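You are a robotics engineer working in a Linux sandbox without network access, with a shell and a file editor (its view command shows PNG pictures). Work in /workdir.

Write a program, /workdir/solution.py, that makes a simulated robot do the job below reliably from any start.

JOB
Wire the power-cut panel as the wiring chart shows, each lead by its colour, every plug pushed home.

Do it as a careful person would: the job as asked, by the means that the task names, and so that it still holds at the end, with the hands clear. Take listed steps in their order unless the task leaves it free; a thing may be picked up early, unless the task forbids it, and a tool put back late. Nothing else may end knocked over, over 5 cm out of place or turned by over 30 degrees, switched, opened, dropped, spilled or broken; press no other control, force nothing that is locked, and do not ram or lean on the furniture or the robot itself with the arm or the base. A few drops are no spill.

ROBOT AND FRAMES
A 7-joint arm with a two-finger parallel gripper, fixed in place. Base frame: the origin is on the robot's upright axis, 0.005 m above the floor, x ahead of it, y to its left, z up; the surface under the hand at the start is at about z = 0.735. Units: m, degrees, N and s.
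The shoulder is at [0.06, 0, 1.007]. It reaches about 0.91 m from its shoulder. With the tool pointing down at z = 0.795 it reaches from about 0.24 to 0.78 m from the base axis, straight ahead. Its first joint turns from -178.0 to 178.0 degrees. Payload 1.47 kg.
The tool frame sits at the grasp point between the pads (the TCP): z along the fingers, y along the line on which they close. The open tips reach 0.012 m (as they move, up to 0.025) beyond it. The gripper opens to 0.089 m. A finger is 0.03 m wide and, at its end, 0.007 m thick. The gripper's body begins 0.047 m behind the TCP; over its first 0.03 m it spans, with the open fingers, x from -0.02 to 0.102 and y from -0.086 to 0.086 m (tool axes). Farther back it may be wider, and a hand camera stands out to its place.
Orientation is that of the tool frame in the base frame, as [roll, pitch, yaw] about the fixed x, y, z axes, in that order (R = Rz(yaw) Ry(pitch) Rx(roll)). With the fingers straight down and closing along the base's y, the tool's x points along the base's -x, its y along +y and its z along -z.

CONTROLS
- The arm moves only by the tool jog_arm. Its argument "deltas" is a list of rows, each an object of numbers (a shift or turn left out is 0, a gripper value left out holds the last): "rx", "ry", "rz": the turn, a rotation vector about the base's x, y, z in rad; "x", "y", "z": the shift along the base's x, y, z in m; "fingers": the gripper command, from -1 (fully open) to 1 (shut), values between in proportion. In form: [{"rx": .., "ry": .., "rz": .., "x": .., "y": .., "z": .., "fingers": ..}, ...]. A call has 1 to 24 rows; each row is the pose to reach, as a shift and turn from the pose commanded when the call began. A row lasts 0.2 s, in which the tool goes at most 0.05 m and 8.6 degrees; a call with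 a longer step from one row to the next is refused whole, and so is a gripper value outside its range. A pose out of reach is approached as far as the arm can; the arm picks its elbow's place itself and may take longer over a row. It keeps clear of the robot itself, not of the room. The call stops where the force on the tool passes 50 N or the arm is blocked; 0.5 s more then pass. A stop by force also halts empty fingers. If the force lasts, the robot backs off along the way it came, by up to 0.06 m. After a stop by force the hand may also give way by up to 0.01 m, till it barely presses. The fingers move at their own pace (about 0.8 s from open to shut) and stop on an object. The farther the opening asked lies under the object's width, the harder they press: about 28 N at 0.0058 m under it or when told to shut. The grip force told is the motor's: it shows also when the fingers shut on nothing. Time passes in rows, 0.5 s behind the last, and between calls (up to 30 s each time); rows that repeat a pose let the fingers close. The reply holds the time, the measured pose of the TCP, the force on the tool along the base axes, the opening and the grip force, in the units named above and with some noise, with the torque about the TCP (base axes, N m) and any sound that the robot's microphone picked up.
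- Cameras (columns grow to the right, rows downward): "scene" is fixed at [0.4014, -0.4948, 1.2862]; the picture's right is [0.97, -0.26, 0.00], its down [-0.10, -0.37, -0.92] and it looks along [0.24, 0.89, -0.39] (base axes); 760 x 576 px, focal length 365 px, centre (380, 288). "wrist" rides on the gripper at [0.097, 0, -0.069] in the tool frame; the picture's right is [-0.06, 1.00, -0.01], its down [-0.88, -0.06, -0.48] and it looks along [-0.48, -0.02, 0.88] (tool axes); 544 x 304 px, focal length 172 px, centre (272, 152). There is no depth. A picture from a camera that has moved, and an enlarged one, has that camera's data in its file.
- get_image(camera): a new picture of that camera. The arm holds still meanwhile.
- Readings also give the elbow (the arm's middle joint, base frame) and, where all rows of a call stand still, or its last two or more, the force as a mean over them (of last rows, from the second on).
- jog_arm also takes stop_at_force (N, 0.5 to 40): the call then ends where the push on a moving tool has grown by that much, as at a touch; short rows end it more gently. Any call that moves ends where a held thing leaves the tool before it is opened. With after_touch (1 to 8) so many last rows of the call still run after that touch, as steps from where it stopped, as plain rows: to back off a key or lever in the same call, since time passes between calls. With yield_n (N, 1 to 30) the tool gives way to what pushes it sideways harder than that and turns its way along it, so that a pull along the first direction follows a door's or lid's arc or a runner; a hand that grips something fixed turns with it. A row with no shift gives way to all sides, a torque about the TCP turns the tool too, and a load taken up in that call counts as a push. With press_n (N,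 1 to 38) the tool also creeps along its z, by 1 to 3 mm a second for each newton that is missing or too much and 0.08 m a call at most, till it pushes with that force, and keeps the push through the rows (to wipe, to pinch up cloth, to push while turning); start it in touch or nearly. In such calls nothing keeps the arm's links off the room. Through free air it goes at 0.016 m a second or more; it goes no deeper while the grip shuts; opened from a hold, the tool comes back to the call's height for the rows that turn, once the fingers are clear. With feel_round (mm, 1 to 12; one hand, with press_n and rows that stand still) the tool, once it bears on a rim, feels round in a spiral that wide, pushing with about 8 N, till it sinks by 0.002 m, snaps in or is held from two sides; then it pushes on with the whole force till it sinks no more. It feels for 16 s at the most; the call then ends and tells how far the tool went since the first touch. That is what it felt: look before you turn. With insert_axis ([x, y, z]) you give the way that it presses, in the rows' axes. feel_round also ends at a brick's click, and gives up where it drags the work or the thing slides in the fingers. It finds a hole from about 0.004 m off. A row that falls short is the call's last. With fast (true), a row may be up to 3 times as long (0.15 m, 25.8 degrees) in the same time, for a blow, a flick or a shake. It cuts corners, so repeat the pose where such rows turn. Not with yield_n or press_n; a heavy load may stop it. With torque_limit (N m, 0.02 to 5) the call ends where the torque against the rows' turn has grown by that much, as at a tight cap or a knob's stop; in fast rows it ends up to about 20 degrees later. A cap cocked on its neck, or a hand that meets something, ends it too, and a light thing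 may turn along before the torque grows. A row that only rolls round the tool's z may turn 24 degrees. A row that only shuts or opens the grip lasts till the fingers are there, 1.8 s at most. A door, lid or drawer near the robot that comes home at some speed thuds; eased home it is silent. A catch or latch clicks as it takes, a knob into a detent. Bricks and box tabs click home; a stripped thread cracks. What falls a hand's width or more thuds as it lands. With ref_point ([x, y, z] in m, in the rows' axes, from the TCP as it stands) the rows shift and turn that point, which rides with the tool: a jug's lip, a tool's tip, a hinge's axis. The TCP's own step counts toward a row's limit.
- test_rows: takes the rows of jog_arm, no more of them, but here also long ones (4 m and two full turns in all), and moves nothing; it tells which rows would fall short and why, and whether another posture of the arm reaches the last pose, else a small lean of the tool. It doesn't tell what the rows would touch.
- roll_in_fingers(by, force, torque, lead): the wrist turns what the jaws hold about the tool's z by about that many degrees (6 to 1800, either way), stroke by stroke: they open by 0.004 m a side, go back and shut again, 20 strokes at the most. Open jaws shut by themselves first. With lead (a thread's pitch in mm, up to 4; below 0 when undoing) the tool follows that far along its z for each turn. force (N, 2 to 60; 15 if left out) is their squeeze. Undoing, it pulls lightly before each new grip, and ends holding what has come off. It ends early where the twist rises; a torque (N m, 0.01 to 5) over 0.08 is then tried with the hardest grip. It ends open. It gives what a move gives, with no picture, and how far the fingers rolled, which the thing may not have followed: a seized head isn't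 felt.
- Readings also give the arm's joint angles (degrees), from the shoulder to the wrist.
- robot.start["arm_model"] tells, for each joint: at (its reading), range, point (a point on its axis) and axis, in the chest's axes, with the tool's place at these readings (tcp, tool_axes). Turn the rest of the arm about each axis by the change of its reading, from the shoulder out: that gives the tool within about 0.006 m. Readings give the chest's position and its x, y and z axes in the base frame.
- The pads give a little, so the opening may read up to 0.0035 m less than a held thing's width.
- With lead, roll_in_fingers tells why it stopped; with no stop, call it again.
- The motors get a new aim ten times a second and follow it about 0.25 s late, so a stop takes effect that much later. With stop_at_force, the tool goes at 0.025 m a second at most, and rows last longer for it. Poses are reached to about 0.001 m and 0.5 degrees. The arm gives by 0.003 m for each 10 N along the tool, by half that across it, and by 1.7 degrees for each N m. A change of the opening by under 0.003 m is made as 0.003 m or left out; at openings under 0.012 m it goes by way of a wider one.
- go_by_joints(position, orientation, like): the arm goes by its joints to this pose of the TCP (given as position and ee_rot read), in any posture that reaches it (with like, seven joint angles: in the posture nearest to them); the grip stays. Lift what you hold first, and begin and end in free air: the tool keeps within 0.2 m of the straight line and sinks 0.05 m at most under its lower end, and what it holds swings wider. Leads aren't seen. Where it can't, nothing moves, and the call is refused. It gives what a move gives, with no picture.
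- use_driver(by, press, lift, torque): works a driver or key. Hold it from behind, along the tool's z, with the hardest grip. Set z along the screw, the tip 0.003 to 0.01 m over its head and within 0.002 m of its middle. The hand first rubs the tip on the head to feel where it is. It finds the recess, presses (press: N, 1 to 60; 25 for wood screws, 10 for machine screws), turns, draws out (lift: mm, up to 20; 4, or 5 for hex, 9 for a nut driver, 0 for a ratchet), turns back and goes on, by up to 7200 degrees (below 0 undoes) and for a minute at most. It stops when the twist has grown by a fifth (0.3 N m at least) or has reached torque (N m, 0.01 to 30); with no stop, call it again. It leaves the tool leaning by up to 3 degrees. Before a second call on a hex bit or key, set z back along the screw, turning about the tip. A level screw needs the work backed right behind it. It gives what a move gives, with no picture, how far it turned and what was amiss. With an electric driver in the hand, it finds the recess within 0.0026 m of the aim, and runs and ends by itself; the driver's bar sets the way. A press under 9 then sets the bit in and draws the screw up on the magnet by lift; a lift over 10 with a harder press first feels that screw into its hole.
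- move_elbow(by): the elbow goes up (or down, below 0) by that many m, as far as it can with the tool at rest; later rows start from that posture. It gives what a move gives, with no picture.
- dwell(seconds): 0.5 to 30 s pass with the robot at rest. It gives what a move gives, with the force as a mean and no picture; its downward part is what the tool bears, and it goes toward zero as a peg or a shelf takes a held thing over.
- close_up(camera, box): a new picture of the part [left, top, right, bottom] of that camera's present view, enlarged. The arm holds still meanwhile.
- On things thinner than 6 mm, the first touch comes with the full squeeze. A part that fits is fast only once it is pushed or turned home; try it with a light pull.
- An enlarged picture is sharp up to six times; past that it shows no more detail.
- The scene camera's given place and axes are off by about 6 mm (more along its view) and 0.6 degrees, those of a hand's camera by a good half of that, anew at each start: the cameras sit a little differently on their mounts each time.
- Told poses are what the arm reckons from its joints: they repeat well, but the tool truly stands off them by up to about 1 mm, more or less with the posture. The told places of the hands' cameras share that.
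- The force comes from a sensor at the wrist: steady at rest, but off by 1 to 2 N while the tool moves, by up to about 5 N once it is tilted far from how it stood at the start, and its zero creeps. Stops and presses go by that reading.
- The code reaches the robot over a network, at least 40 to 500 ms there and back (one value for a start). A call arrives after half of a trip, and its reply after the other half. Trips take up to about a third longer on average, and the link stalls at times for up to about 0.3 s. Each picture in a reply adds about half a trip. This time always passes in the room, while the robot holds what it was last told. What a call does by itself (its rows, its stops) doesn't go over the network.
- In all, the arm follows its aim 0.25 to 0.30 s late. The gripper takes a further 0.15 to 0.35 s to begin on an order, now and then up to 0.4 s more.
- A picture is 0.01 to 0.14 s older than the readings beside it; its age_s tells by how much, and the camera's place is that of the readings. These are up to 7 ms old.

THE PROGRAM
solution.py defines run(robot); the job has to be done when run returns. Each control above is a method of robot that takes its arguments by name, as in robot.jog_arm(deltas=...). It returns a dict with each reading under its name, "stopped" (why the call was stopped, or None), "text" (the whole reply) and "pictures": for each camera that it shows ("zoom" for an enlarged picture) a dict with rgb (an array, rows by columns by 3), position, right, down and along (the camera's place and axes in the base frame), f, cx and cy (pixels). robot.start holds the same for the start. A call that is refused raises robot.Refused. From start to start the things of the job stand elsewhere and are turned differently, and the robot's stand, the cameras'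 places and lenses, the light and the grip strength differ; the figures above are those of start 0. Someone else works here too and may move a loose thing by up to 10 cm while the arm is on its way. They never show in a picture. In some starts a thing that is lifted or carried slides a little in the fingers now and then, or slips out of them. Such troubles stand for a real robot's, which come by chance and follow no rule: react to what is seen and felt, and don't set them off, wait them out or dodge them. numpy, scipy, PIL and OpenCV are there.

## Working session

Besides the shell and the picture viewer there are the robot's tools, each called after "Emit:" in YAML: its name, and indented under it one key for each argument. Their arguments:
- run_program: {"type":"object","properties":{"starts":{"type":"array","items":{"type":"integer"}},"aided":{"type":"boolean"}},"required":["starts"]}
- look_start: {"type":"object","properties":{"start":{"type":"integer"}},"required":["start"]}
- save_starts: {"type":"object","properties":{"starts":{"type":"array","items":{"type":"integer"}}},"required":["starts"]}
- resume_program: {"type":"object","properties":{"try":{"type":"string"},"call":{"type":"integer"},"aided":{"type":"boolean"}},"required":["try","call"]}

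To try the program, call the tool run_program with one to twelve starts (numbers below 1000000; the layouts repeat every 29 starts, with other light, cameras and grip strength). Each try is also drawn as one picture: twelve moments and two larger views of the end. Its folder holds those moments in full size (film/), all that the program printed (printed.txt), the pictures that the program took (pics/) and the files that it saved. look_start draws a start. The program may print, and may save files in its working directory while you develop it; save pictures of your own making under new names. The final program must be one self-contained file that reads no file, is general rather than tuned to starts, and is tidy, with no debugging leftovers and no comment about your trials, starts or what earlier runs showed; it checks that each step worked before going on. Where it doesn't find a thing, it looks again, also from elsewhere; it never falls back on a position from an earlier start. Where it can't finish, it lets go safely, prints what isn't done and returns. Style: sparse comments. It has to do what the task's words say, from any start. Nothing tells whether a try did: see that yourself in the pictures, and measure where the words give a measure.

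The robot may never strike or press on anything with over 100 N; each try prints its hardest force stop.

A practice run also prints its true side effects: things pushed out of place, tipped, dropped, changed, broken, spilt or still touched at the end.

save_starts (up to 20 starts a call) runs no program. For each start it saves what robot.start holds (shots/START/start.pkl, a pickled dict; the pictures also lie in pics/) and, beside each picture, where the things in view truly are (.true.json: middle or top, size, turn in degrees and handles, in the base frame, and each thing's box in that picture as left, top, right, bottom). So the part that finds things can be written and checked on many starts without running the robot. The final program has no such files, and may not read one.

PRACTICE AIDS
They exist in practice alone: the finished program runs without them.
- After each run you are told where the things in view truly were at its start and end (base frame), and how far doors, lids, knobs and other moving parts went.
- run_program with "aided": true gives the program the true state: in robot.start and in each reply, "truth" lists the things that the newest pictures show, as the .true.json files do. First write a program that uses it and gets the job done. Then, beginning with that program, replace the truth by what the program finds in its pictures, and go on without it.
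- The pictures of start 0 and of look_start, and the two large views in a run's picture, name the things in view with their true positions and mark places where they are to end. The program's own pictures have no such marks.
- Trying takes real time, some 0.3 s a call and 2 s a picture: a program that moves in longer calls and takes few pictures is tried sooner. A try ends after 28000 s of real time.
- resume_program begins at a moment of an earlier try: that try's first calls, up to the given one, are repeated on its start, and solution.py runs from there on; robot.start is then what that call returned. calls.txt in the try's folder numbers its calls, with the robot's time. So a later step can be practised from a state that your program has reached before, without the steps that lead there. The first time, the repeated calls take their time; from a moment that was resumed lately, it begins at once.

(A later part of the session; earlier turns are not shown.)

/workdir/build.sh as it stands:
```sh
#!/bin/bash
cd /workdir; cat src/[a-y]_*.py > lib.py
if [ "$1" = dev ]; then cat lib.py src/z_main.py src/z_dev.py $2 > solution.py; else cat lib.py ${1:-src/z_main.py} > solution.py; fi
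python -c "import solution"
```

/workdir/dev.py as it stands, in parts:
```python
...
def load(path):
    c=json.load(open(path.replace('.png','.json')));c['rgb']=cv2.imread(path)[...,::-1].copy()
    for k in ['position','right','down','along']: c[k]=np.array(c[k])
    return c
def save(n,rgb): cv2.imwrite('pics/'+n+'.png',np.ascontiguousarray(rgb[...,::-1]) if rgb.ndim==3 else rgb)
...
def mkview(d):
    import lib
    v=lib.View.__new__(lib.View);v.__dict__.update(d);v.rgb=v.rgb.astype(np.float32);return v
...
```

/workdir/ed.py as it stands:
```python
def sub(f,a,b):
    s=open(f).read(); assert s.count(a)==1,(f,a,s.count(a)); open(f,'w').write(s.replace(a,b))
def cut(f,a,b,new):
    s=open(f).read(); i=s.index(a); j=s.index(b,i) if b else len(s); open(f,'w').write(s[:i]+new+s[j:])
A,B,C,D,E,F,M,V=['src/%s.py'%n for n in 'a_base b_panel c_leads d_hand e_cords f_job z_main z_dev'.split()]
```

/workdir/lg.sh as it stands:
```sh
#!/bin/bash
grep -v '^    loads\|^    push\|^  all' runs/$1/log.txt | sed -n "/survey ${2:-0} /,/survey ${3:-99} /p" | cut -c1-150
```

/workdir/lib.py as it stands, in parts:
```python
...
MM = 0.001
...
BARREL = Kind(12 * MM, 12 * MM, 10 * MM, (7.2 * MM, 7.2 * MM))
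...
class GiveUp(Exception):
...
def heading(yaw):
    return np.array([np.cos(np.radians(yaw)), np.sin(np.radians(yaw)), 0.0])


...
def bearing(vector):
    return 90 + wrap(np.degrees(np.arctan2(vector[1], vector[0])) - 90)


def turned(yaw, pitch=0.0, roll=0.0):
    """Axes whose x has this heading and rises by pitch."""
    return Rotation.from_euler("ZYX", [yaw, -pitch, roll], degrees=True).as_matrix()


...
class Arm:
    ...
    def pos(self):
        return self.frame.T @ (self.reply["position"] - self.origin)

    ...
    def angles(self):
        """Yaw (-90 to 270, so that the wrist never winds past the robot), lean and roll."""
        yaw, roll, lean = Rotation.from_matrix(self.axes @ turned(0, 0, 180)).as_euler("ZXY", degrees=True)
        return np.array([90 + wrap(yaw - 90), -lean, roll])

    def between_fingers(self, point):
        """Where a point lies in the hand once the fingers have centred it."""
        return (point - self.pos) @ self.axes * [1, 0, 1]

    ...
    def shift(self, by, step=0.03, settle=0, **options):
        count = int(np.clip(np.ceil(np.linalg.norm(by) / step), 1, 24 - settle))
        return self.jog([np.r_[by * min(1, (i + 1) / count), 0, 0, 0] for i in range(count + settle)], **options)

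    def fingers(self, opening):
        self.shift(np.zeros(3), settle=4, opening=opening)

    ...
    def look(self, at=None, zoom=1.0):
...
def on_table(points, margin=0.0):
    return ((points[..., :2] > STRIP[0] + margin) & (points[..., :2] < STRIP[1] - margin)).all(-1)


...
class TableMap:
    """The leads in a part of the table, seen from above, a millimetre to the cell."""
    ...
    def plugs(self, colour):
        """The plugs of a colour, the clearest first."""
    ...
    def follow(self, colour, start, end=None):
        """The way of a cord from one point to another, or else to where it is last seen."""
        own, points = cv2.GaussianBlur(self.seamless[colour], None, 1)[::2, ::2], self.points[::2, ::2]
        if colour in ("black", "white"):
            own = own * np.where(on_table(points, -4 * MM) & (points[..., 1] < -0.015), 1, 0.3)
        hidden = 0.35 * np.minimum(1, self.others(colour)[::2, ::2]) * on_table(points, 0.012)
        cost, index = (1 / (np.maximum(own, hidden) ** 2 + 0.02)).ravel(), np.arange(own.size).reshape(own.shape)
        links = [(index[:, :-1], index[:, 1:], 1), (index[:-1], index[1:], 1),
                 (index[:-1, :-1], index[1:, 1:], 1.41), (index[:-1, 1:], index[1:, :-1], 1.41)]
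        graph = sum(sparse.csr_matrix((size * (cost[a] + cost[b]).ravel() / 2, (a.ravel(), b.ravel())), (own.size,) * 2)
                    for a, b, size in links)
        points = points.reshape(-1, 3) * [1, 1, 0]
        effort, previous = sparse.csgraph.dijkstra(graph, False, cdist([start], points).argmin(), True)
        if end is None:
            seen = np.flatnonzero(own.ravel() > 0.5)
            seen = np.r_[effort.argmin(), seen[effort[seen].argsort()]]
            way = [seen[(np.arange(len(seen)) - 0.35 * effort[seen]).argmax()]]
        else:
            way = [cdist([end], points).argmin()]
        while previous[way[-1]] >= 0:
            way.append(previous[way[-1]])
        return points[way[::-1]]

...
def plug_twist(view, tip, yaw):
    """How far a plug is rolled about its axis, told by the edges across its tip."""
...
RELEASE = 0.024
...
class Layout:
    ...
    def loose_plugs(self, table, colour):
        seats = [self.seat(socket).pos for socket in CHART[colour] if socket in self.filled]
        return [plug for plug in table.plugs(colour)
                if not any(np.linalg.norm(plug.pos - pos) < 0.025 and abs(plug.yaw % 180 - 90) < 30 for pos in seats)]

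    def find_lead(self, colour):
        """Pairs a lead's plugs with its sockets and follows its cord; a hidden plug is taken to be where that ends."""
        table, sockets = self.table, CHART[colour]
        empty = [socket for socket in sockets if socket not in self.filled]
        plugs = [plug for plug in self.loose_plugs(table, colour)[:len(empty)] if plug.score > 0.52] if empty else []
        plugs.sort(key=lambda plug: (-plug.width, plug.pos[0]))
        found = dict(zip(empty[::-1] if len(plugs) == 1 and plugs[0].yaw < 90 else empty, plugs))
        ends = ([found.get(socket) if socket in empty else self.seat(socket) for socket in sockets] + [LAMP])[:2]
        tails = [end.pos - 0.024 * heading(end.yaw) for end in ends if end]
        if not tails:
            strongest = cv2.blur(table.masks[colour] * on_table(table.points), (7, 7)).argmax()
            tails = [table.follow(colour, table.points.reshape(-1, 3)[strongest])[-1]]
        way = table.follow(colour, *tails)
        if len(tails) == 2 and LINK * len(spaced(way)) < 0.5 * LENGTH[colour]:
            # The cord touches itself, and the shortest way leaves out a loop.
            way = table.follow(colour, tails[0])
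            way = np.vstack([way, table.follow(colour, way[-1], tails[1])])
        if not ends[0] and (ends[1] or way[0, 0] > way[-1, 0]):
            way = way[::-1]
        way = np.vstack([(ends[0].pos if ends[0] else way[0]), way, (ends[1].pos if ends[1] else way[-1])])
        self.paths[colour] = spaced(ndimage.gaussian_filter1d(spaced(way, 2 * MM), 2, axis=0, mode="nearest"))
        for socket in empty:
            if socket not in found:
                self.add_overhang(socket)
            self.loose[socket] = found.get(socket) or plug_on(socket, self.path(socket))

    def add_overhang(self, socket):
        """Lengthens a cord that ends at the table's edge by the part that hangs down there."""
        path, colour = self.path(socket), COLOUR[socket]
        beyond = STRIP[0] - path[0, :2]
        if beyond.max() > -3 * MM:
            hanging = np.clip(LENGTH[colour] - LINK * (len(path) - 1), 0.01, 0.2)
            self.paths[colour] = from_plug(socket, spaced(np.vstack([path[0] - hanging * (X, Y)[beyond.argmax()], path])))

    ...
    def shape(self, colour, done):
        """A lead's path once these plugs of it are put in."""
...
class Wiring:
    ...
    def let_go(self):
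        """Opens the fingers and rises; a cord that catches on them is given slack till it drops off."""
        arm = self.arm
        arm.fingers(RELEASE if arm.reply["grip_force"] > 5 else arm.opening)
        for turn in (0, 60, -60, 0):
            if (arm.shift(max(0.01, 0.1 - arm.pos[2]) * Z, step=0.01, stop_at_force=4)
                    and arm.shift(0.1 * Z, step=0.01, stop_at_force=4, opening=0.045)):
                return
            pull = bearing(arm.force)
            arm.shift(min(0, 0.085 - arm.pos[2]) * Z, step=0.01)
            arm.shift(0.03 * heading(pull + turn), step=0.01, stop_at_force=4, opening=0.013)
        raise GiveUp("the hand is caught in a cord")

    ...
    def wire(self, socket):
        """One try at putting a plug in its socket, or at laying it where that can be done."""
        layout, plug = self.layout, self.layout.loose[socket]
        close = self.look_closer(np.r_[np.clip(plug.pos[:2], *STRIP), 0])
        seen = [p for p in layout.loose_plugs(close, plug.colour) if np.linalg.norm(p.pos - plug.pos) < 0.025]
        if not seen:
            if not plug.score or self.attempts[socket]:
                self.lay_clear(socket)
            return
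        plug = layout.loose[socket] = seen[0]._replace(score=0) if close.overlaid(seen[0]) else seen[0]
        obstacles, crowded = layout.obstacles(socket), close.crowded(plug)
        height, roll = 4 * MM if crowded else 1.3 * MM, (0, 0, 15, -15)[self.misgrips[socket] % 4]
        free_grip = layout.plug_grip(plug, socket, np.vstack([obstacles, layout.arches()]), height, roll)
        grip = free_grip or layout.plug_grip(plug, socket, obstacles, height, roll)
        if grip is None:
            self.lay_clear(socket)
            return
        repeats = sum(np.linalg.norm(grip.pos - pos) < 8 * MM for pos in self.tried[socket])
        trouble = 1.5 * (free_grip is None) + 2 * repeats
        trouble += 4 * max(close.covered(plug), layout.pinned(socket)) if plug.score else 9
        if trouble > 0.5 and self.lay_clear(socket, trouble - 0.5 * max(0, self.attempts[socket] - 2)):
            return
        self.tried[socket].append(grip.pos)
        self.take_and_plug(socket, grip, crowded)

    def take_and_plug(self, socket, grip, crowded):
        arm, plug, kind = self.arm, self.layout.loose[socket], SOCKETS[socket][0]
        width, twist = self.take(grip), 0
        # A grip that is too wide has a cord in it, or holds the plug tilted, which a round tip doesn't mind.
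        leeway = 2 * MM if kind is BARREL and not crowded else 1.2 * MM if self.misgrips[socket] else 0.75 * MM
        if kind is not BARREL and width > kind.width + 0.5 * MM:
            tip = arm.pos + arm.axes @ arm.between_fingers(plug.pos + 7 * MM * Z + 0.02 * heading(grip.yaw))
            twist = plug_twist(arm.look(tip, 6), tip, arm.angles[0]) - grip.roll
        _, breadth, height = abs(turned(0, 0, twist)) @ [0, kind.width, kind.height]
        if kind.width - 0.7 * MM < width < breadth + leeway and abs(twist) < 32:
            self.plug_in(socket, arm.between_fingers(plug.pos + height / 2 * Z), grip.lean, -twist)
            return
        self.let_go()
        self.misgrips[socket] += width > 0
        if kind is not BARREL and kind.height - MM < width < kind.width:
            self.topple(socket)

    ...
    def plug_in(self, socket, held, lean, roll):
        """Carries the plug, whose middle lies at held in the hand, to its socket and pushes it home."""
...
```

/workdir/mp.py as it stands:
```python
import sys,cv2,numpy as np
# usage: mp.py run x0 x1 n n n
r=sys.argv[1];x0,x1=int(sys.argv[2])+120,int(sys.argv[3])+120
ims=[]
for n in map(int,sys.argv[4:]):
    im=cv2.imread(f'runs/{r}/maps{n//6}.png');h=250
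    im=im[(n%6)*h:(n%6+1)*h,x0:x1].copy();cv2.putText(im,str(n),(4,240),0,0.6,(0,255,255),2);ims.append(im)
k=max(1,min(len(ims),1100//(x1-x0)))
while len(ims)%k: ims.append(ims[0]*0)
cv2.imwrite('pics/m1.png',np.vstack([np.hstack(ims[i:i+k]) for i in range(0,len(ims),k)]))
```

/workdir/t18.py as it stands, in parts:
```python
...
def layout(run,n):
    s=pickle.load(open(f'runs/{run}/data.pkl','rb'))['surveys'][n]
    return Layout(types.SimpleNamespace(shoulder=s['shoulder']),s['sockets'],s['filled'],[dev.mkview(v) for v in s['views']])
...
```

Emit:
resume_program:
  try: "043_start100"
  call: 722

```text
start 100: the program ran to its end; ended at 1396 s after 17 calls; force stops 0; side effects: none; picture: runs/044_start100/film.png
truly, at the start (base frame, m): red lead middle [0.483, 0.188, 0.751]; red plug middle [0.273, 0.326, 0.754], turned 78.0 degrees; red plug middle [0.585, -0.035, 0.754], turned -174.0 degrees; black lead middle [0.494, 0.244, 0.751]; black plug middle [0.435, 0.389, 0.754], turned 14.0 degrees; black plug middle [0.601, 0.131, 0.754], turned -131.0 degrees; yellow lead middle [0.396, 0.29, 0.753]; yellow plug middle [0.316, 0.419, 0.755], turned 38.0 degrees; yellow plug middle [0.46, 0.151, 0.755], turned -148.0 degrees; blue lead middle [0.575, -0.042, 0.751]; blue plug middle [0.386, 0.2, 0.755], turned 26.0 degrees; blue plug middle [0.735, -0.274, 0.755], turned 167.0 degrees; white lead middle [0.747, -0.162, 0.757]; white plug middle [0.657, -0.061, 0.757], turned 42.0 degrees; white plug middle [0.814, -0.259, 0.754], turned -83.0 degrees; green lead middle [0.727, -0.119, 0.752]
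truly, at the end (base frame, m): red lead middle [0.409, 0.236, 0.76]; red plug middle [0.404, 0.441, 0.782], turned -56.0 degrees; red plug middle [0.59, 0.163, 0.782], turned -56.0 degrees; black lead middle [0.49, 0.266, 0.767]; black plug middle [0.547, 0.224, 0.782], turned -54.0 degrees; black plug middle [0.485, 0.209, 0.773], turned -134.0 degrees; yellow lead middle [0.389, 0.316, 0.767]; yellow plug middle [0.432, 0.4, 0.782], turned -56.0 degrees; yellow plug middle [0.478, 0.332, 0.783], turned -54.0 degrees; blue lead middle [0.537, 0.018, 0.759]; blue plug middle [0.525, 0.263, 0.783], turned -56.0 degrees; blue plug middle [0.763, -0.098, 0.782], turned -56.0 degrees; white lead middle [0.569, 0.009, 0.786]; white plug middle [0.662, 0.057, 0.784], turned -57.0 degrees; white plug middle [0.553, -0.073, 0.755], turned 137.0 degrees; green lead middle [0.72, -0.126, 0.759]
start [440.2 -97.1  28.3] [ 0.  -0.3  0.4] o 23.5 g 0 
[136.8  -0.1   0.1]
up [440.4 -96.8  74. ] [ 1.   0.8 -1.5] o 23.5 g 0 stopped in row 6: the force on the tool changed by as much as was asked; the commanded pose now lies on the row's line, as far along as the tool got
up45 [440.3 -97.5  86.6] [0.1 0.1 0.2] o 44.8 g 0 stopped in row 3: the force on the tool changed by as much as was asked; the commanded pose now lies on the row's line, as far along as the tool got
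up45 [439.8 -97.5 186.3] [ 0.1  0.  -0.1] o 44.8 g 0 
wide [439.8 -97.  176.1] [0.  0.2 0.2] o 84.8 g 0 
up [439.5 -97.2 237.1] [ 0.1  0.2 -0.1] o 84.8 g 0 
up [439.4 -97.1 295.9] [0.1 0.2 0. ] o 84.8 g 0 
up [439.3 -97.3 355.9] [ 0.1  0.2 -0.1] o 84.8 g 0
```

```bash
cd /workdir && cat > p.py <<'EOF'
from ed import *
cut(F, '        """Opens the fingers and rises;', '        raise GiveUp("the hand is caught', '''        """Opens the fingers and rises; a cord that catches on them is given room and slack till it drops off."""
        arm = self.arm
        arm.fingers(RELEASE if arm.reply["grip_force"] > 5 else arm.opening)
        arm.shift(max(0.01, 0.1 - arm.pos[2]) * Z, step=0.01, stop_at_force=4)
        for attempt in range(10):
            if arm.shift((0.2 - arm.pos[2]) * Z, step=0.01, stop_at_force=4 + attempt, opening=0.045):
                return
            way = heading(bearing(arm.force) + (0, 60, -60)[attempt % 3])
            arm.shift(min(0, 0.085 - arm.pos[2]) * Z, step=0.01)
            arm.shift(0.03 * way, step=0.01, stop_at_force=4, opening=(0.013, 0.045)[attempt % 2])
''')
cut(F, '        # A grip that is too wide', '            self.plug_in(socket, arm.between', '''        # A grip that is too wide has a cord in it, or holds the plug rolled, which a round tip doesn't mind.
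        leeways = (2, 5.5) if kind is BARREL and not crowded else (0.75, 1.2)
        if kind is not BARREL and width > kind.width + 0.5 * MM:
            tip = arm.pos + arm.axes @ arm.between_fingers(plug.pos + 7 * MM * Z + 0.02 * heading(grip.yaw))
            twist = plug_twist(arm.look(tip, 6), tip, arm.angles[0]) - grip.roll
        _, breadth, height = abs(turned(0, 0, twist)) @ [0, kind.width, width if kind is BARREL else kind.height]
        if kind.width - 0.7 * MM < width < breadth + MM * leeways[self.misgrips[socket] > 0] and abs(twist) < 32:
''')
sub(F, '''        seen = [p for p in layout.loose_plugs(close, plug.colour) if np.linalg.norm(p.pos - plug.pos) < 0.025]
''', '''        seen = [p for p in layout.loose_plugs(close, plug.colour) if layout.belongs_to(p) == socket]
''')
sub(E, '''    def find_lead(self, colour):''', '''    def belongs_to(self, plug):
        """The socket of the nearest loose plug of this colour, unless that lies too far off to be the same."""
        distance, socket = min((np.linalg.norm(known.pos - plug.pos), socket)
                               for socket, known in self.loose.items() if known.colour == plug.colour)
        return socket if distance < (0.025 if self.loose[socket].score else 0.06) else None

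    def find_lead(self, colour):''')
sub(C, '''            own = own * np.where(on_table(points, -4 * MM) & (points[..., 1] < -0.015), 1, 0.3)
''', '''            inside = on_table(points, 7 * MM if colour == "white" else -4 * MM) & (points[..., 1] < -0.015)
            own = own * np.where(inside, 1, 0.3)
''')
sub(E, "if beyond.max() > -3 * MM:", "if beyond.max() > -0.01:")
EOF
python p.py && ./build.sh dev && cat > t44.py <<'EOF'
from t18 import *
d=pickle.load(open('runs/043_start100/data.pkl','rb'))
for n,spot,v in d['close']:
    c=TableMap([dev.mkview(v)],spot-0.08,spot+0.08); c2=TableMap([dev.mkview(v)],spot-0.1,spot+0.1)
    print(n,(spot[:2]*1000).round(),[((p.pos[:2]*1000).round().tolist(),round(p.yaw),round(float(p.score),2)) for p in c.plugs('white')])
EOF
python t44.py
```

```text
0 [559. -84.] [([559.0, -84.0], 187, 0.87)]
1 [673. -75.] [([674.0, -76.0], 12, 0.64)]
2 [ 582. -154.] [([600.0, -103.0], 74, 0.58)]
2 [ 543. -148.] [([603.0, -104.0], 72, 0.48)]
3 [ 316. -200.] []
3 [ 345. -202.] []
4 [265. -45.] []
5 [269. -46.] []
5 [230. -42.] []
6 [157. -33.] []
6 [204. -41.] []
7 [ 579. -114.] [([578.0, -115.0], 82, 0.62)]
8 [284. -57.] []
9 [275. -99.] []
10 [ 315. -200.] []
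10 [ 366. -202.] []
11 [ 559. -166.] []
11 [ 493. -143.] []
12 [602. -96.] [([602.0, -96.0], 65, 0.64)]
13 [446. -77.] []
13 [498. -77.] [([456.0, -24.0], 93, 0.47)]
14 [546. -51.] []
15 [ 184. -162.] []
16 [ 779. -137.] []
17 [771. -96.] []
18 [ 623. -147.] [([612.0, -154.0], 24, 0.54)]
18 [ 491. -127.] []
```

Emit:
run_program:
  starts: [72,100,47,54,57,58,60,62,63,64,65,66]

```text
start 72: the program ran to its end; ended at 971 s after 501 calls; force stops 0; side effects: none; picture: runs/045_start72/film.png
truly, at the start (base frame, m): red lead middle [0.331, 0.275, 0.75]; red plug middle [0.196, 0.498, 0.754], turned 43.0 degrees; red plug middle [0.47, 0.061, 0.754], turned -122.0 degrees; black lead middle [0.329, 0.416, 0.751]; black plug middle [0.256, 0.556, 0.754], turned 23.0 degrees; black plug middle [0.423, 0.293, 0.754], turned -159.0 degrees; yellow lead middle [0.304, 0.379, 0.751]; yellow plug middle [0.221, 0.508, 0.754], turned 33.0 degrees; yellow plug middle [0.386, 0.249, 0.754], turned -147.0 degrees; blue lead middle [0.292, 0.266, 0.75]; blue plug middle [0.098, 0.48, 0.754], turned 59.0 degrees; blue plug middle [0.441, 0.019, 0.754], turned -117.0 degrees; white lead middle [0.549, 0.06, 0.752]; white plug middle [0.45, 0.152, 0.753], turned 40.0 degrees; white plug middle [0.665, -0.012, 0.754], turned -119.0 degrees; green lead middle [0.608, 0.002, 0.752]
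truly, at the end (base frame, m): red lead middle [0.264, 0.361, 0.761]; red plug middle [0.252, 0.566, 0.782], turned -53.0 degrees; red plug middle [0.449, 0.297, 0.782], turned -54.0 degrees; black lead middle [0.375, 0.257, 0.766]; black plug middle [0.405, 0.358, 0.782], turned -53.0 degrees; black plug middle [0.475, 0.263, 0.782], turned -54.0 degrees; yellow lead middle [0.24, 0.442, 0.77]; yellow plug middle [0.283, 0.527, 0.782], turned -54.0 degrees; yellow plug middle [0.33, 0.462, 0.782], turned -53.0 degrees; blue lead middle [0.401, 0.171, 0.761]; blue plug middle [0.381, 0.394, 0.781], turned -54.0 degrees; blue plug middle [0.636, 0.046, 0.782], turned -56.0 degrees; white lead middle [0.51, 0.098, 0.771]; white plug middle [0.526, 0.193, 0.782], turned -53.0 degrees; white plug middle [0.602, 0.09, 0.782], turned -54.0 degrees; green lead middle [0.6, 0.01, 0.757]
All leads are wired as the chart shows, and every plug is home.
whiR~ yelL~ yelL~ 1 2 3 blaR~ 4 5 6 greL~ 7 8 9 10 11

start 100: the program ran to its end; ended at 1217 s after 637 calls; force stops 0; side effects: none; picture: runs/045_start100/film.png
truly, at the start (base frame, m): red lead middle [0.483, 0.188, 0.751]; red plug middle [0.273, 0.326, 0.754], turned 78.0 degrees; red plug middle [0.585, -0.035, 0.754], turned -174.0 degrees; black lead middle [0.494, 0.244, 0.751]; black plug middle [0.435, 0.389, 0.754], turned 14.0 degrees; black plug middle [0.601, 0.131, 0.754], turned -131.0 degrees; yellow lead middle [0.396, 0.29, 0.753]; yellow plug middle [0.316, 0.419, 0.755], turned 38.0 degrees; yellow plug middle [0.46, 0.151, 0.755], turned -148.0 degrees; blue lead middle [0.575, -0.042, 0.751]; blue plug middle [0.386, 0.2, 0.755], turned 26.0 degrees; blue plug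 middle [0.735, -0.274, 0.755], turned 167.0 degrees; white lead middle [0.747, -0.162, 0.757]; white plug middle [0.657, -0.061, 0.757], turned 42.0 degrees; white plug middle [0.814, -0.259, 0.754], turned -83.0 degrees; green lead middle [0.727, -0.119, 0.752]
truly, at the end (base frame, m): red lead middle [0.406, 0.239, 0.759]; red plug middle [0.404, 0.441, 0.782], turned -56.0 degrees; red plug middle [0.59, 0.164, 0.782], turned -56.0 degrees; black lead middle [0.512, 0.129, 0.766]; black plug middle [0.548, 0.226, 0.782], turned -56.0 degrees; black plug middle [0.613, 0.127, 0.782], turned -56.0 degrees; yellow lead middle [0.387, 0.317, 0.773]; yellow plug middle [0.433, 0.4, 0.782], turned -56.0 degrees; yellow plug middle [0.478, 0.333, 0.782], turned -56.0 degrees; blue lead middle [0.544, 0.009, 0.76]; blue plug middle [0.526, 0.262, 0.782], turned -55.0 degrees; blue plug middle [0.767, -0.096, 0.782], turned -56.0 degrees; white lead middle [0.65, -0.037, 0.77]; white plug middle [0.662, 0.057, 0.782], turned -57.0 degrees; white plug middle [0.734, -0.05, 0.783], turned -56.0 degrees; green lead middle [0.721, -0.129, 0.759]
All leads are wired as the chart shows, and every plug is home.
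1 2 blaR~ 3w 4 whiRsp whiRsp whiR whiR~ blaL~ 5 blaR~ 6 blaL~ 7 8 9 greL~ 10 11

start 47: the program ran to its end; ended at 874 s after 458 calls; force stops 0; side effects: none; picture: runs/045_start47/film.png
truly, at the start (base frame, m): red lead middle [0.406, 0.201, 0.736]; red plug middle [0.242, 0.383, 0.739], turned 75.0 degrees; red plug middle [0.5, -0.044, 0.739], turned -162.0 degrees; black lead middle [0.408, 0.323, 0.736]; black plug middle [0.346, 0.47, 0.739], turned 16.0 degrees; black plug middle [0.498, 0.191, 0.739], turned -149.0 degrees; yellow lead middle [0.373, 0.333, 0.736]; yellow plug middle [0.285, 0.448, 0.74], turned 53.0 degrees; yellow plug middle [0.436, 0.195, 0.74], turned -152.0 degrees; blue lead middle [0.464, 0.093, 0.736]; blue plug middle [0.238, 0.313, 0.74], turned 51.0 degrees; blue plug middle [0.66, -0.151, 0.74], turned -160.0 degrees; white lead middle [0.658, -0.067, 0.736]; white plug middle [0.569, 0.03, 0.738], turned 53.0 degrees; white plug middle [0.688, -0.192, 0.739], turned 168.0 degrees; green lead middle [0.649, -0.024, 0.737]
truly, at the end (base frame, m): red lead middle [0.321, 0.306, 0.746]; red plug middle [0.314, 0.507, 0.767], turned -54.0 degrees; red plug middle [0.51, 0.236, 0.767], turned -54.0 degrees; black lead middle [0.435, 0.198, 0.751]; black plug middle [0.466, 0.297, 0.768], turned -54.0 degrees; black plug middle [0.536, 0.202, 0.767], turned -54.0 degrees; yellow lead middle [0.306, 0.379, 0.758]; yellow plug middle [0.345, 0.468, 0.767], turned -54.0 degrees; yellow plug middle [0.393, 0.402, 0.767], turned -54.0 degrees; blue lead middle [0.47, 0.081, 0.745]; blue plug middle [0.443, 0.333, 0.767], turned -54.0 degrees; blue plug middle [0.695, -0.017, 0.767], turned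 -54.0 degrees; white lead middle [0.569, 0.039, 0.755]; white plug middle [0.586, 0.132, 0.767], turned -55.0 degrees; white plug middle [0.662, 0.028, 0.768], turned -54.0 degrees; green lead middle [0.65, -0.054, 0.746]
All leads are wired as the chart shows, and every plug is home.
1 2 3 4 blaR~ 5 6 greL~ blaL~ 7 8 9 10 11

start 54: the program ran to its end; ended at 852 s after 407 calls; force stops 0; side effects: none; picture: runs/045_start54/film.png
truly, at the start (base frame, m): red lead middle [0.348, 0.292, 0.739]; red plug middle [0.143, 0.433, 0.742], turned 42.0 degrees; red plug middle [0.58, 0.208, 0.742], turned -91.0 degrees; black lead middle [0.38, 0.408, 0.74]; black plug middle [0.233, 0.435, 0.742], turned 87.0 degrees; black plug middle [0.48, 0.3, 0.742], turned -167.0 degrees; yellow lead middle [0.316, 0.471, 0.739]; yellow plug middle [0.185, 0.507, 0.742], turned 76.0 degrees; yellow plug middle [0.399, 0.359, 0.742], turned -164.0 degrees; blue lead middle [0.53, 0.198, 0.738]; blue plug middle [0.264, 0.338, 0.743], turned 75.0 degrees; blue plug middle [0.802, 0.072, 0.742], turned -123.0 degrees; white lead middle [0.728, 0.145, 0.739]; white plug middle [0.595, 0.172, 0.741], turned 84.0 degrees; white plug middle [0.861, 0.124, 0.742], turned -87.0 degrees; green lead middle [0.708, 0.206, 0.74]
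truly, at the end (base frame, m): red lead middle [0.288, 0.39, 0.749]; red plug middle [0.202, 0.577, 0.77], turned -33.0 degrees; red plug middle [0.48, 0.393, 0.77], turned -34.0 degrees; black lead middle [0.427, 0.328, 0.756]; black plug middle [0.417, 0.433, 0.769], turned -34.0 degrees; black plug middle [0.516, 0.369, 0.77], turned -34.0 degrees; yellow lead middle [0.244, 0.455, 0.755]; yellow plug middle [0.244, 0.551, 0.77], turned -34.0 degrees; yellow plug middle [0.312, 0.507, 0.77], turned -33.0 degrees; blue lead middle [0.508, 0.232, 0.746]; blue plug middle [0.383, 0.459, 0.77], turned -32.0 degrees; blue plug middle [0.743, 0.221, 0.77], turned -34.0 degrees; white lead middle [0.603, 0.228, 0.761]; white plug middle [0.588, 0.321, 0.77], turned -34.0 degrees; white plug middle [0.695, 0.25, 0.77], turned -34.0 degrees; green lead middle [0.709, 0.17, 0.746]
All leads are wired as the chart shows, and every plug is home.
1 2 3 4 5 yelR~ 6 7 8 9 10 11

start 57: the program ran to its end; ended at 889 s after 476 calls; force stops 0; side effects: none; picture: runs/045_start57/film.png
truly, at the start (base frame, m): red lead middle [0.401, 0.27, 0.737]; red plug middle [0.216, 0.461, 0.741], turned 48.0 degrees; red plug middle [0.549, 0.051, 0.741], turned -158.0 degrees; black lead middle [0.397, 0.317, 0.737]; black plug middle [0.305, 0.444, 0.741], turned 21.0 degrees; black plug middle [0.528, 0.228, 0.741], turned -124.0 degrees; yellow lead middle [0.351, 0.472, 0.737]; yellow plug middle [0.252, 0.59, 0.741], turned 40.0 degrees; yellow plug middle [0.451, 0.356, 0.741], turned -140.0 degrees; blue lead middle [0.465, 0.09, 0.737]; blue plug middle [0.272, 0.344, 0.741], turned 37.0 degrees; blue plug middle [0.658, -0.163, 0.741], turned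 -143.0 degrees; white lead middle [0.658, -0.036, 0.739]; white plug middle [0.565, 0.057, 0.74], turned 29.0 degrees; white plug middle [0.778, -0.094, 0.742], turned -120.0 degrees; green lead middle [0.663, -0.006, 0.74]
truly, at the end (base frame, m): red lead middle [0.316, 0.365, 0.747]; red plug middle [0.3, 0.573, 0.769], turned -52.0 degrees; red plug middle [0.501, 0.307, 0.768], turned -53.0 degrees; black lead middle [0.428, 0.266, 0.752]; black plug middle [0.457, 0.367, 0.769], turned -53.0 degrees; black plug middle [0.528, 0.273, 0.768], turned -53.0 degrees; yellow lead middle [0.292, 0.447, 0.758]; yellow plug middle [0.331, 0.535, 0.769], turned -53.0 degrees; yellow plug middle [0.38, 0.47, 0.768], turned -53.0 degrees; blue lead middle [0.465, 0.151, 0.747]; blue plug middle [0.432, 0.402, 0.768], turned -52.0 degrees; blue plug middle [0.694, 0.058, 0.769], turned -53.0 degrees; white lead middle [0.568, 0.111, 0.753]; white plug middle [0.579, 0.204, 0.768], turned -55.0 degrees; white plug middle [0.658, 0.102, 0.769], turned -52.0 degrees; green lead middle [0.646, 0.024, 0.748]
All leads are wired as the chart shows, and every plug is home.
1 yelL~ 2 3 yelR~ 4 5 redR~ 6 7 8 9 greL~ 10 11

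start 58: the program ran to its end; ended at 3161 s after 1443 calls; force stops 0; side effects: none; picture: runs/045_start58/film.png
truly, at the start (base frame, m): red lead middle [0.22, 0.38, 0.737]; red plug middle [0.02, 0.503, 0.741], turned 79.0 degrees; red plug middle [0.413, 0.236, 0.741], turned -96.0 degrees; black lead middle [0.228, 0.505, 0.738]; black plug middle [0.121, 0.615, 0.741], turned 24.0 degrees; black plug middle [0.376, 0.454, 0.741], turned -101.0 degrees; yellow lead middle [0.149, 0.528, 0.738]; yellow plug middle [0.011, 0.586, 0.741], turned 75.0 degrees; yellow plug middle [0.272, 0.442, 0.741], turned -113.0 degrees; blue lead middle [0.44, 0.307, 0.738]; blue plug middle [0.156, 0.449, 0.742], turned 63.0 degrees; blue plug middle [0.682, 0.119, 0.741], turned -157.0 degrees; white lead middle [0.527, 0.295, 0.739]; white plug middle [0.416, 0.345, 0.74], turned 39.0 degrees; white plug middle [0.655, 0.258, 0.742], turned -107.0 degrees; green lead middle [0.617, 0.277, 0.739]
truly, at the end (base frame, m): red lead middle [0.165, 0.468, 0.748]; red plug middle [0.079, 0.655, 0.769], turned -32.0 degrees; red plug middle [0.361, 0.478, 0.769], turned -32.0 degrees; black lead middle [0.294, 0.448, 0.756]; black plug middle [0.297, 0.517, 0.768], turned -33.0 degrees; black plug middle [0.397, 0.455, 0.769], turned -32.0 degrees; yellow lead middle [0.09, 0.515, 0.758]; yellow plug middle [0.121, 0.63, 0.769], turned -33.0 degrees; yellow plug middle [0.174, 0.431, 0.742], turned -13.0 degrees; blue lead middle [0.379, 0.323, 0.744]; blue plug middle [0.262, 0.542, 0.769], turned -32.0 degrees; blue plug middle [0.628, 0.313, 0.769], turned -33.0 degrees; white lead middle [0.495, 0.317, 0.763]; white plug middle [0.471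, 0.409, 0.77], turned -33.0 degrees; white plug middle [0.58, 0.34, 0.769], turned -32.0 degrees; green lead middle [0.601, 0.265, 0.746]
Stopped, as it took too many tries. Not plugged in: router WAN.
whiR~ blaL~ 1 2 greL~ 3 yelRwp blaR blaR blaRt~ 4 5 blaR~ yelR~ yelR~ 6 7 8 yelR~ 9 blaR~ yelRsp blaRt yelRr yelRr blaR~ blaR~ yelRr blaR~ yelRr 10 yelRr yelRr yelRr yelRr yelRr yelRr yelRr yelRr yelRr yelRr yelRr yelRr yelRr yelRr yelRr yelRr yelRr yelRr yelRr yelRr yelR~ yelRr yelRr yelRr yelRr yelRr yelRr yelRr yelRr

start 60: the program ran to its end; ended at 896 s after 470 calls; force stops 0; side effects: none; picture: runs/045_start60/film.png
truly, at the start (base frame, m): red lead middle [0.419, 0.216, 0.738]; red plug middle [0.207, 0.36, 0.742], turned 77.0 degrees; red plug middle [0.599, 0.022, 0.742], turned -137.0 degrees; black lead middle [0.402, 0.339, 0.738]; black plug middle [0.285, 0.451, 0.742], turned 46.0 degrees; black plug middle [0.519, 0.227, 0.742], turned -134.0 degrees; yellow lead middle [0.373, 0.393, 0.74]; yellow plug middle [0.288, 0.505, 0.742], turned 76.0 degrees; yellow plug middle [0.428, 0.251, 0.742], turned -154.0 degrees; blue lead middle [0.556, 0.021, 0.738]; blue plug middle [0.338, 0.243, 0.742], turned 35.0 degrees; blue plug middle [0.797, -0.147, 0.742], turned -90.0 degrees; white lead middle [0.612, 0.017, 0.739]; white plug middle [0.522, 0.118, 0.741], turned 49.0 degrees; white plug middle [0.691, -0.094, 0.742], turned -137.0 degrees; green lead middle [0.679, 0.015, 0.74]
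truly, at the end (base frame, m): red lead middle [0.313, 0.324, 0.749]; red plug middle [0.287, 0.525, 0.77], turned -48.0 degrees; red plug middle [0.508, 0.275, 0.769], turned -49.0 degrees; black lead middle [0.428, 0.258, 0.757]; black plug middle [0.458, 0.331, 0.769], turned -49.0 degrees; black plug middle [0.535, 0.243, 0.77], turned 130.0 degrees; yellow lead middle [0.282, 0.411, 0.756]; yellow plug middle [0.321, 0.49, 0.77], turned -49.0 degrees; yellow plug middle [0.375, 0.429, 0.77], turned -48.0 degrees; blue lead middle [0.48, 0.117, 0.75]; blue plug middle [0.432, 0.365, 0.77], turned -48.0 degrees; blue plug middle [0.716, 0.04, 0.77], turned -49.0 degrees; white lead middle [0.584, 0.083, 0.763]; white plug middle [0.593, 0.178, 0.77], turned -49.0 degrees; white plug middle [0.678, 0.081, 0.77], turned -49.0 degrees; green lead middle [0.678, 0.001, 0.746]
All leads are wired as the chart shows, and every plug is home.
1 yelL~ blaR~ 2 3 4 yelRt yelR~ 5 6 7 8 9 10 11

start 62: the program ran to its end; ended at 875 s after 482 calls; force stops 0; side effects: none; picture: runs/045_start62/film.png
truly, at the start (base frame, m): red lead middle [0.279, 0.352, 0.739]; red plug middle [0.059, 0.503, 0.743], turned 56.0 degrees; red plug middle [0.5, 0.202, 0.743], turned -124.0 degrees; black lead middle [0.289, 0.399, 0.739]; black plug middle [0.15, 0.47, 0.743], turned 73.0 degrees; black plug middle [0.399, 0.284, 0.743], turned -143.0 degrees; yellow lead middle [0.197, 0.48, 0.74]; yellow plug middle [0.082, 0.576, 0.743], turned 33.0 degrees; yellow plug middle [0.338, 0.424, 0.743], turned -111.0 degrees; blue lead middle [0.367, 0.234, 0.739]; blue plug middle [0.105, 0.39, 0.743], turned 61.0 degrees; blue plug middle [0.621, 0.109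, 0.743], turned -74.0 degrees; white lead middle [0.596, 0.193, 0.741]; white plug middle [0.517, 0.298, 0.742], turned 32.0 degrees; white plug middle [0.707, 0.122, 0.743], turned -117.0 degrees; green lead middle [0.58, 0.214, 0.741]
truly, at the end (base frame, m): red lead middle [0.184, 0.42, 0.75]; red plug middle [0.11, 0.61, 0.77], turned -34.0 degrees; red plug middle [0.383, 0.418, 0.771], turned -35.0 degrees; black lead middle [0.323, 0.358, 0.755]; black plug middle [0.322, 0.462, 0.771], turned -35.0 degrees; black plug middle [0.418, 0.394, 0.77], turned -35.0 degrees; yellow lead middle [0.139, 0.489, 0.758]; yellow plug middle [0.152, 0.583, 0.771], turned -35.0 degrees; yellow plug middle [0.218, 0.536, 0.771], turned -35.0 degrees; blue lead middle [0.392, 0.26, 0.749]; blue plug middle [0.288, 0.488, 0.771], turned -35.0 degrees; blue plug middle [0.64, 0.238, 0.771], turned -36.0 degrees; white lead middle [0.5, 0.253, 0.762]; white plug middle [0.489, 0.344, 0.771], turned -35.0 degrees; white plug middle [0.594, 0.27, 0.771], turned -35.0 degrees; green lead middle [0.59, 0.203, 0.748]
All leads are wired as the chart shows, and every plug is home.
1 2 3 4 5 6 blaL~ 7 8 9 10 whiL~ whiL~ whiL~ 11

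start 63: the program ran to its end; ended at 870 s after 453 calls; force stops 0; side effects: none; picture: runs/045_start63/film.png
truly, at the start (base frame, m): red lead middle [0.422, 0.235, 0.748]; red plug middle [0.257, 0.445, 0.75], turned 37.0 degrees; red plug middle [0.598, 0.034, 0.753], turned -136.0 degrees; black lead middle [0.43, 0.36, 0.747]; black plug middle [0.357, 0.488, 0.75], turned 41.0 degrees; black plug middle [0.486, 0.215, 0.75], turned -167.0 degrees; yellow lead middle [0.326, 0.427, 0.747]; yellow plug middle [0.238, 0.541, 0.751], turned 25.0 degrees; yellow plug middle [0.395, 0.295, 0.751], turned -157.0 degrees; blue lead middle [0.507, 0.105, 0.747]; blue plug middle [0.287, 0.335, 0.751], turned 44.0 degrees; blue plug middle [0.727, -0.125, 0.751], turned -136.0 degrees; white lead middle [0.601, 0.043, 0.747]; white plug middle [0.532, 0.157, 0.749], turned 25.0 degrees; white plug middle [0.706, -0.037, 0.75], turned -114.0 degrees; green lead middle [0.694, 0.038, 0.748]
truly, at the end (base frame, m): red lead middle [0.342, 0.349, 0.757]; red plug middle [0.317, 0.556, 0.778], turned -50.0 degrees; red plug middle [0.529, 0.298, 0.778], turned -51.0 degrees; black lead middle [0.457, 0.256, 0.762]; black plug middle [0.482, 0.356, 0.778], turned -51.0 degrees; black plug middle [0.557, 0.265, 0.778], turned -51.0 degrees; yellow lead middle [0.323, 0.426, 0.764]; yellow plug middle [0.351, 0.519, 0.778], turned -51.0 degrees; yellow plug middle [0.402, 0.456, 0.778], turned -50.0 degrees; blue lead middle [0.499, 0.141, 0.757]; blue plug middle [0.456, 0.391, 0.778], turned -51.0 degrees; blue plug middle [0.731, 0.057, 0.779], turned -51.0 degrees; white lead middle [0.599, 0.104, 0.771]; white plug middle [0.611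, 0.198, 0.778], turned -50.0 degrees; white plug middle [0.693, 0.099, 0.779], turned -50.0 degrees; green lead middle [0.688, 0.021, 0.755]
All leads are wired as the chart shows, and every plug is home.
greL~ 1 2 redR~ 3 4 5 6 7 blaL~ 8 9 10 11

start 64: the program ran to its end; ended at 923 s after 497 calls; force stops 0; side effects: none; picture: runs/045_start64/film.png
truly, at the start (base frame, m): red lead middle [0.436, 0.17, 0.751]; red plug middle [0.294, 0.395, 0.754], turned 32.0 degrees; red plug middle [0.579, -0.055, 0.754], turned -148.0 degrees; black lead middle [0.409, 0.346, 0.751]; black plug middle [0.356, 0.497, 0.754], turned 20.0 degrees; black plug middle [0.473, 0.201, 0.754], turned -162.0 degrees; yellow lead middle [0.343, 0.388, 0.751]; yellow plug middle [0.268, 0.509, 0.755], turned 57.0 degrees; yellow plug middle [0.407, 0.251, 0.755], turned -149.0 degrees; blue lead middle [0.477, 0.025, 0.751]; blue plug middle [0.289, 0.28, 0.755], turned 35.0 degrees; blue plug middle [0.678, -0.209, 0.755], turned -107.0 degrees; white lead middle [0.581, -0.016, 0.751]; white plug middle [0.5, 0.091, 0.753], turned 38.0 degrees; white plug middle [0.629, -0.137, 0.754], turned -180.0 degrees; green lead middle [0.637, -0.018, 0.752]
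truly, at the end (base frame, m): red lead middle [0.328, 0.327, 0.761]; red plug middle [0.331, 0.535, 0.782], turned -58.0 degrees; red plug middle [0.506, 0.251, 0.782], turned -58.0 degrees; black lead middle [0.43, 0.216, 0.765]; black plug middle [0.467, 0.315, 0.781], turned -58.0 degrees; black plug middle [0.529, 0.215, 0.782], turned -58.0 degrees; yellow lead middle [0.308, 0.416, 0.769]; yellow plug middle [0.358, 0.494, 0.782], turned -58.0 degrees; yellow plug middle [0.401, 0.425, 0.783], turned -58.0 degrees; blue lead middle [0.452, 0.102, 0.76]; blue plug middle [0.446, 0.353, 0.782], turned -58.0 degrees; blue plug middle [0.673, -0.015, 0.782], turned -58.0 degrees; white lead middle [0.549, 0.05, 0.774]; white plug middle [0.574, 0.141, 0.783], turned -58.0 degrees; white plug middle [0.642, 0.032, 0.781], turned -58.0 degrees; green lead middle [0.624, -0.043, 0.759]
All leads are wired as the chart shows, and every plug is home.
blaR~ 1 greL~ 2 3 4 redL~ 5 6 yelRsp 7 8 9 10 11

start 65: the program ran to its end; ended at 913 s after 427 calls; force stops 0; side effects: none; picture: runs/045_start65/film.png
truly, at the start (base frame, m): red lead middle [0.378, 0.387, 0.736]; red plug middle [0.161, 0.518, 0.739], turned 63.0 degrees; red plug middle [0.573, 0.243, 0.739], turned -96.0 degrees; black lead middle [0.242, 0.513, 0.736]; black plug middle [0.141, 0.626, 0.739], turned 22.0 degrees; black plug middle [0.39, 0.471, 0.739], turned -92.0 degrees; yellow lead middle [0.167, 0.443, 0.736]; yellow plug middle [0.041, 0.531, 0.74], turned 55.0 degrees; yellow plug middle [0.294, 0.357, 0.74], turned -124.0 degrees; blue lead middle [0.391, 0.312, 0.736]; blue plug middle [0.104, 0.442, 0.74], turned 79.0 degrees; blue plug middle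 [0.666, 0.152, 0.74], turned -120.0 degrees; white lead middle [0.642, 0.208, 0.736]; white plug middle [0.559, 0.307, 0.738], turned 28.0 degrees; white plug middle [0.76, 0.159, 0.739], turned -110.0 degrees; green lead middle [0.629, 0.304, 0.737]
truly, at the end (base frame, m): red lead middle [0.207, 0.472, 0.746]; red plug middle [0.119, 0.661, 0.767], turned -32.0 degrees; red plug middle [0.4, 0.481, 0.767], turned -33.0 degrees; black lead middle [0.338, 0.421, 0.753]; black plug middle [0.337, 0.521, 0.767], turned -33.0 degrees; black plug middle [0.436, 0.458, 0.767], turned 66.0 degrees; yellow lead middle [0.153, 0.541, 0.755]; yellow plug middle [0.161, 0.635, 0.767], turned -33.0 degrees; yellow plug middle [0.23, 0.592, 0.767], turned -32.0 degrees; blue lead middle [0.414, 0.325, 0.746]; blue plug middle [0.302, 0.546, 0.767], turned -32.0 degrees; blue plug middle [0.665, 0.313, 0.767], turned -33.0 degrees; white lead middle [0.529, 0.317, 0.758]; white plug middle [0.509, 0.411, 0.767], turned -33.0 degrees; white plug middle [0.617, 0.342, 0.767], turned -33.0 degrees; green lead middle [0.624, 0.262, 0.744]
All leads are wired as the chart shows, and every plug is home.
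greL~ 1 2 3 4 5 6 redR~ 7 8 9 10 11

start 66: the program ran to its end; ended at 970 s after 483 calls; force stops 0; side effects: none; picture: runs/045_start66/film.png
truly, at the start (base frame, m): red lead middle [0.322, 0.397, 0.734]; red plug middle [0.105, 0.499, 0.737], turned 101.0 degrees; red plug middle [0.524, 0.233, 0.737], turned -124.0 degrees; black lead middle [0.327, 0.509, 0.734]; black plug middle [0.212, 0.601, 0.737], turned 49.0 degrees; black plug middle [0.458, 0.429, 0.737], turned -131.0 degrees; yellow lead middle [0.213, 0.546, 0.734]; yellow plug middle [0.108, 0.659, 0.738], turned 39.0 degrees; yellow plug middle [0.326, 0.443, 0.738], turned -133.0 degrees; blue lead middle [0.486, 0.315, 0.734]; blue plug middle [0.213, 0.471, 0.738], turned 53.0 degrees; blue plug middle [0.779, 0.202, 0.738], turned -131.0 degrees; white lead middle [0.662, 0.25, 0.736]; white plug middle [0.561, 0.325, 0.736], turned 70.0 degrees; white plug middle [0.72, 0.131, 0.737], turned -162.0 degrees; green lead middle [0.634, 0.32, 0.735]
truly, at the end (base frame, m): red lead middle [0.202, 0.479, 0.744]; red plug middle [0.119, 0.667, 0.765], turned -32.0 degrees; red plug middle [0.4, 0.487, 0.765], turned -33.0 degrees; black lead middle [0.333, 0.434, 0.748]; black plug middle [0.336, 0.526, 0.765], turned -33.0 degrees; black plug middle [0.436, 0.464, 0.765], turned -33.0 degrees; yellow lead middle [0.155, 0.546, 0.756]; yellow plug middle [0.162, 0.642, 0.765], turned -33.0 degrees; yellow plug middle [0.23, 0.598, 0.765], turned -33.0 degrees; blue lead middle [0.428, 0.325, 0.742]; blue plug middle [0.302, 0.552, 0.765], turned -32.0 degrees; blue plug middle [0.666, 0.319, 0.765], turned -33.0 degrees; white lead middle [0.529,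 0.322, 0.761]; white plug middle [0.509, 0.417, 0.765], turned -33.0 degrees; white plug middle [0.617, 0.348, 0.765], turned -33.0 degrees; green lead middle [0.629, 0.268, 0.743]
All leads are wired as the chart shows, and every plug is home.
1 greL~ yelL~ 2 3 4 5 blaR~ blaR~ 6 7 8 9 10 11
```

```bash
cd /workdir && ./lg.sh 045_start58 5 27 | awk '/^wire/{p=($2=="yelR")} /^---/{h=$3; next} p{print h": "$0}' | cut -c1-110; python mp.py 045_start58 0 400 6 7 13 14 15 18 19 21 22 24 25 27 | tail -1; python - <<'EOF'
from PIL import Image
import numpy as np
im=np.array(Image.open('/workdir/pics/m1.png'));print(im.shape)
if im.shape[0]>1500:
    h=im.shape[0]//3; Image.fromarray(np.hstack([im[i*h:(i+1)*h] for i in range(3)])).save('/workdir/pics/m1.png')
EOF
```

```text
6: wire yelR yellow15(255,-112,29;0.76) 
6:   take [252 -115 31] [30 8 0] True dz 0.2 o 15.6 call 204
6:   roll 7
6:       ! row 2: touch8 [195 -75 83] [ 3.5  1.4 -1.7]
6:       ! row 9: touch4 [197 -84 58] [ 2.9  1.1 -0.1]
6:   put_down
13: wire yelR yellow15(197,-74,76;0.58) 
13:   overlaid
13:   clear 1.5 link 11 to [81 -128 26] 16 plug [164 -57 0]
13:   take [132 -155 26] [16 0 0] True dz 0.4 o 2.7 call 352
14: wire yelR yellow15(196,-87,59;0.00) 
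14:   overlaid
14:   clear 2.0 link 11 to [87 -141 26] 14 plug [182 -86 0]
14:   take [114 -160 26] [14 0 0] True dz -0.0 o 3.1 call 375
18: wire yelR yellow15(180,-77,-46;0.62) 
18:   clear 2.0 link 4 to [99 -78 26] 154 plug [127 -106 0]
18:   take [147 -56 26] [154 0 0] True dz 0.1 o 2.3 call 488
21: wire yelR yellow15(172,-94,-60;0.52) 
21:   take [167 -90 28] [-50 8 0] True dz 0.2 o 14.8 call 566
21:   press stuck 40 N lean 8.4
21:   put_down
21:   inspect yelR None
23: wire yelR yellow15(146,-105,66;0.79) 
23:   take [143 -110 31] [67 8 0] True dz 0.1 o 13.7 call 627
23:   topple
24: wire yelR yellow15(168,-108,56;0.72) 
24:   take [165 -113 31] [56 8 0] True dz -0.6 o 13.3 call 649
24:   topple
(1500, 800, 3)
```

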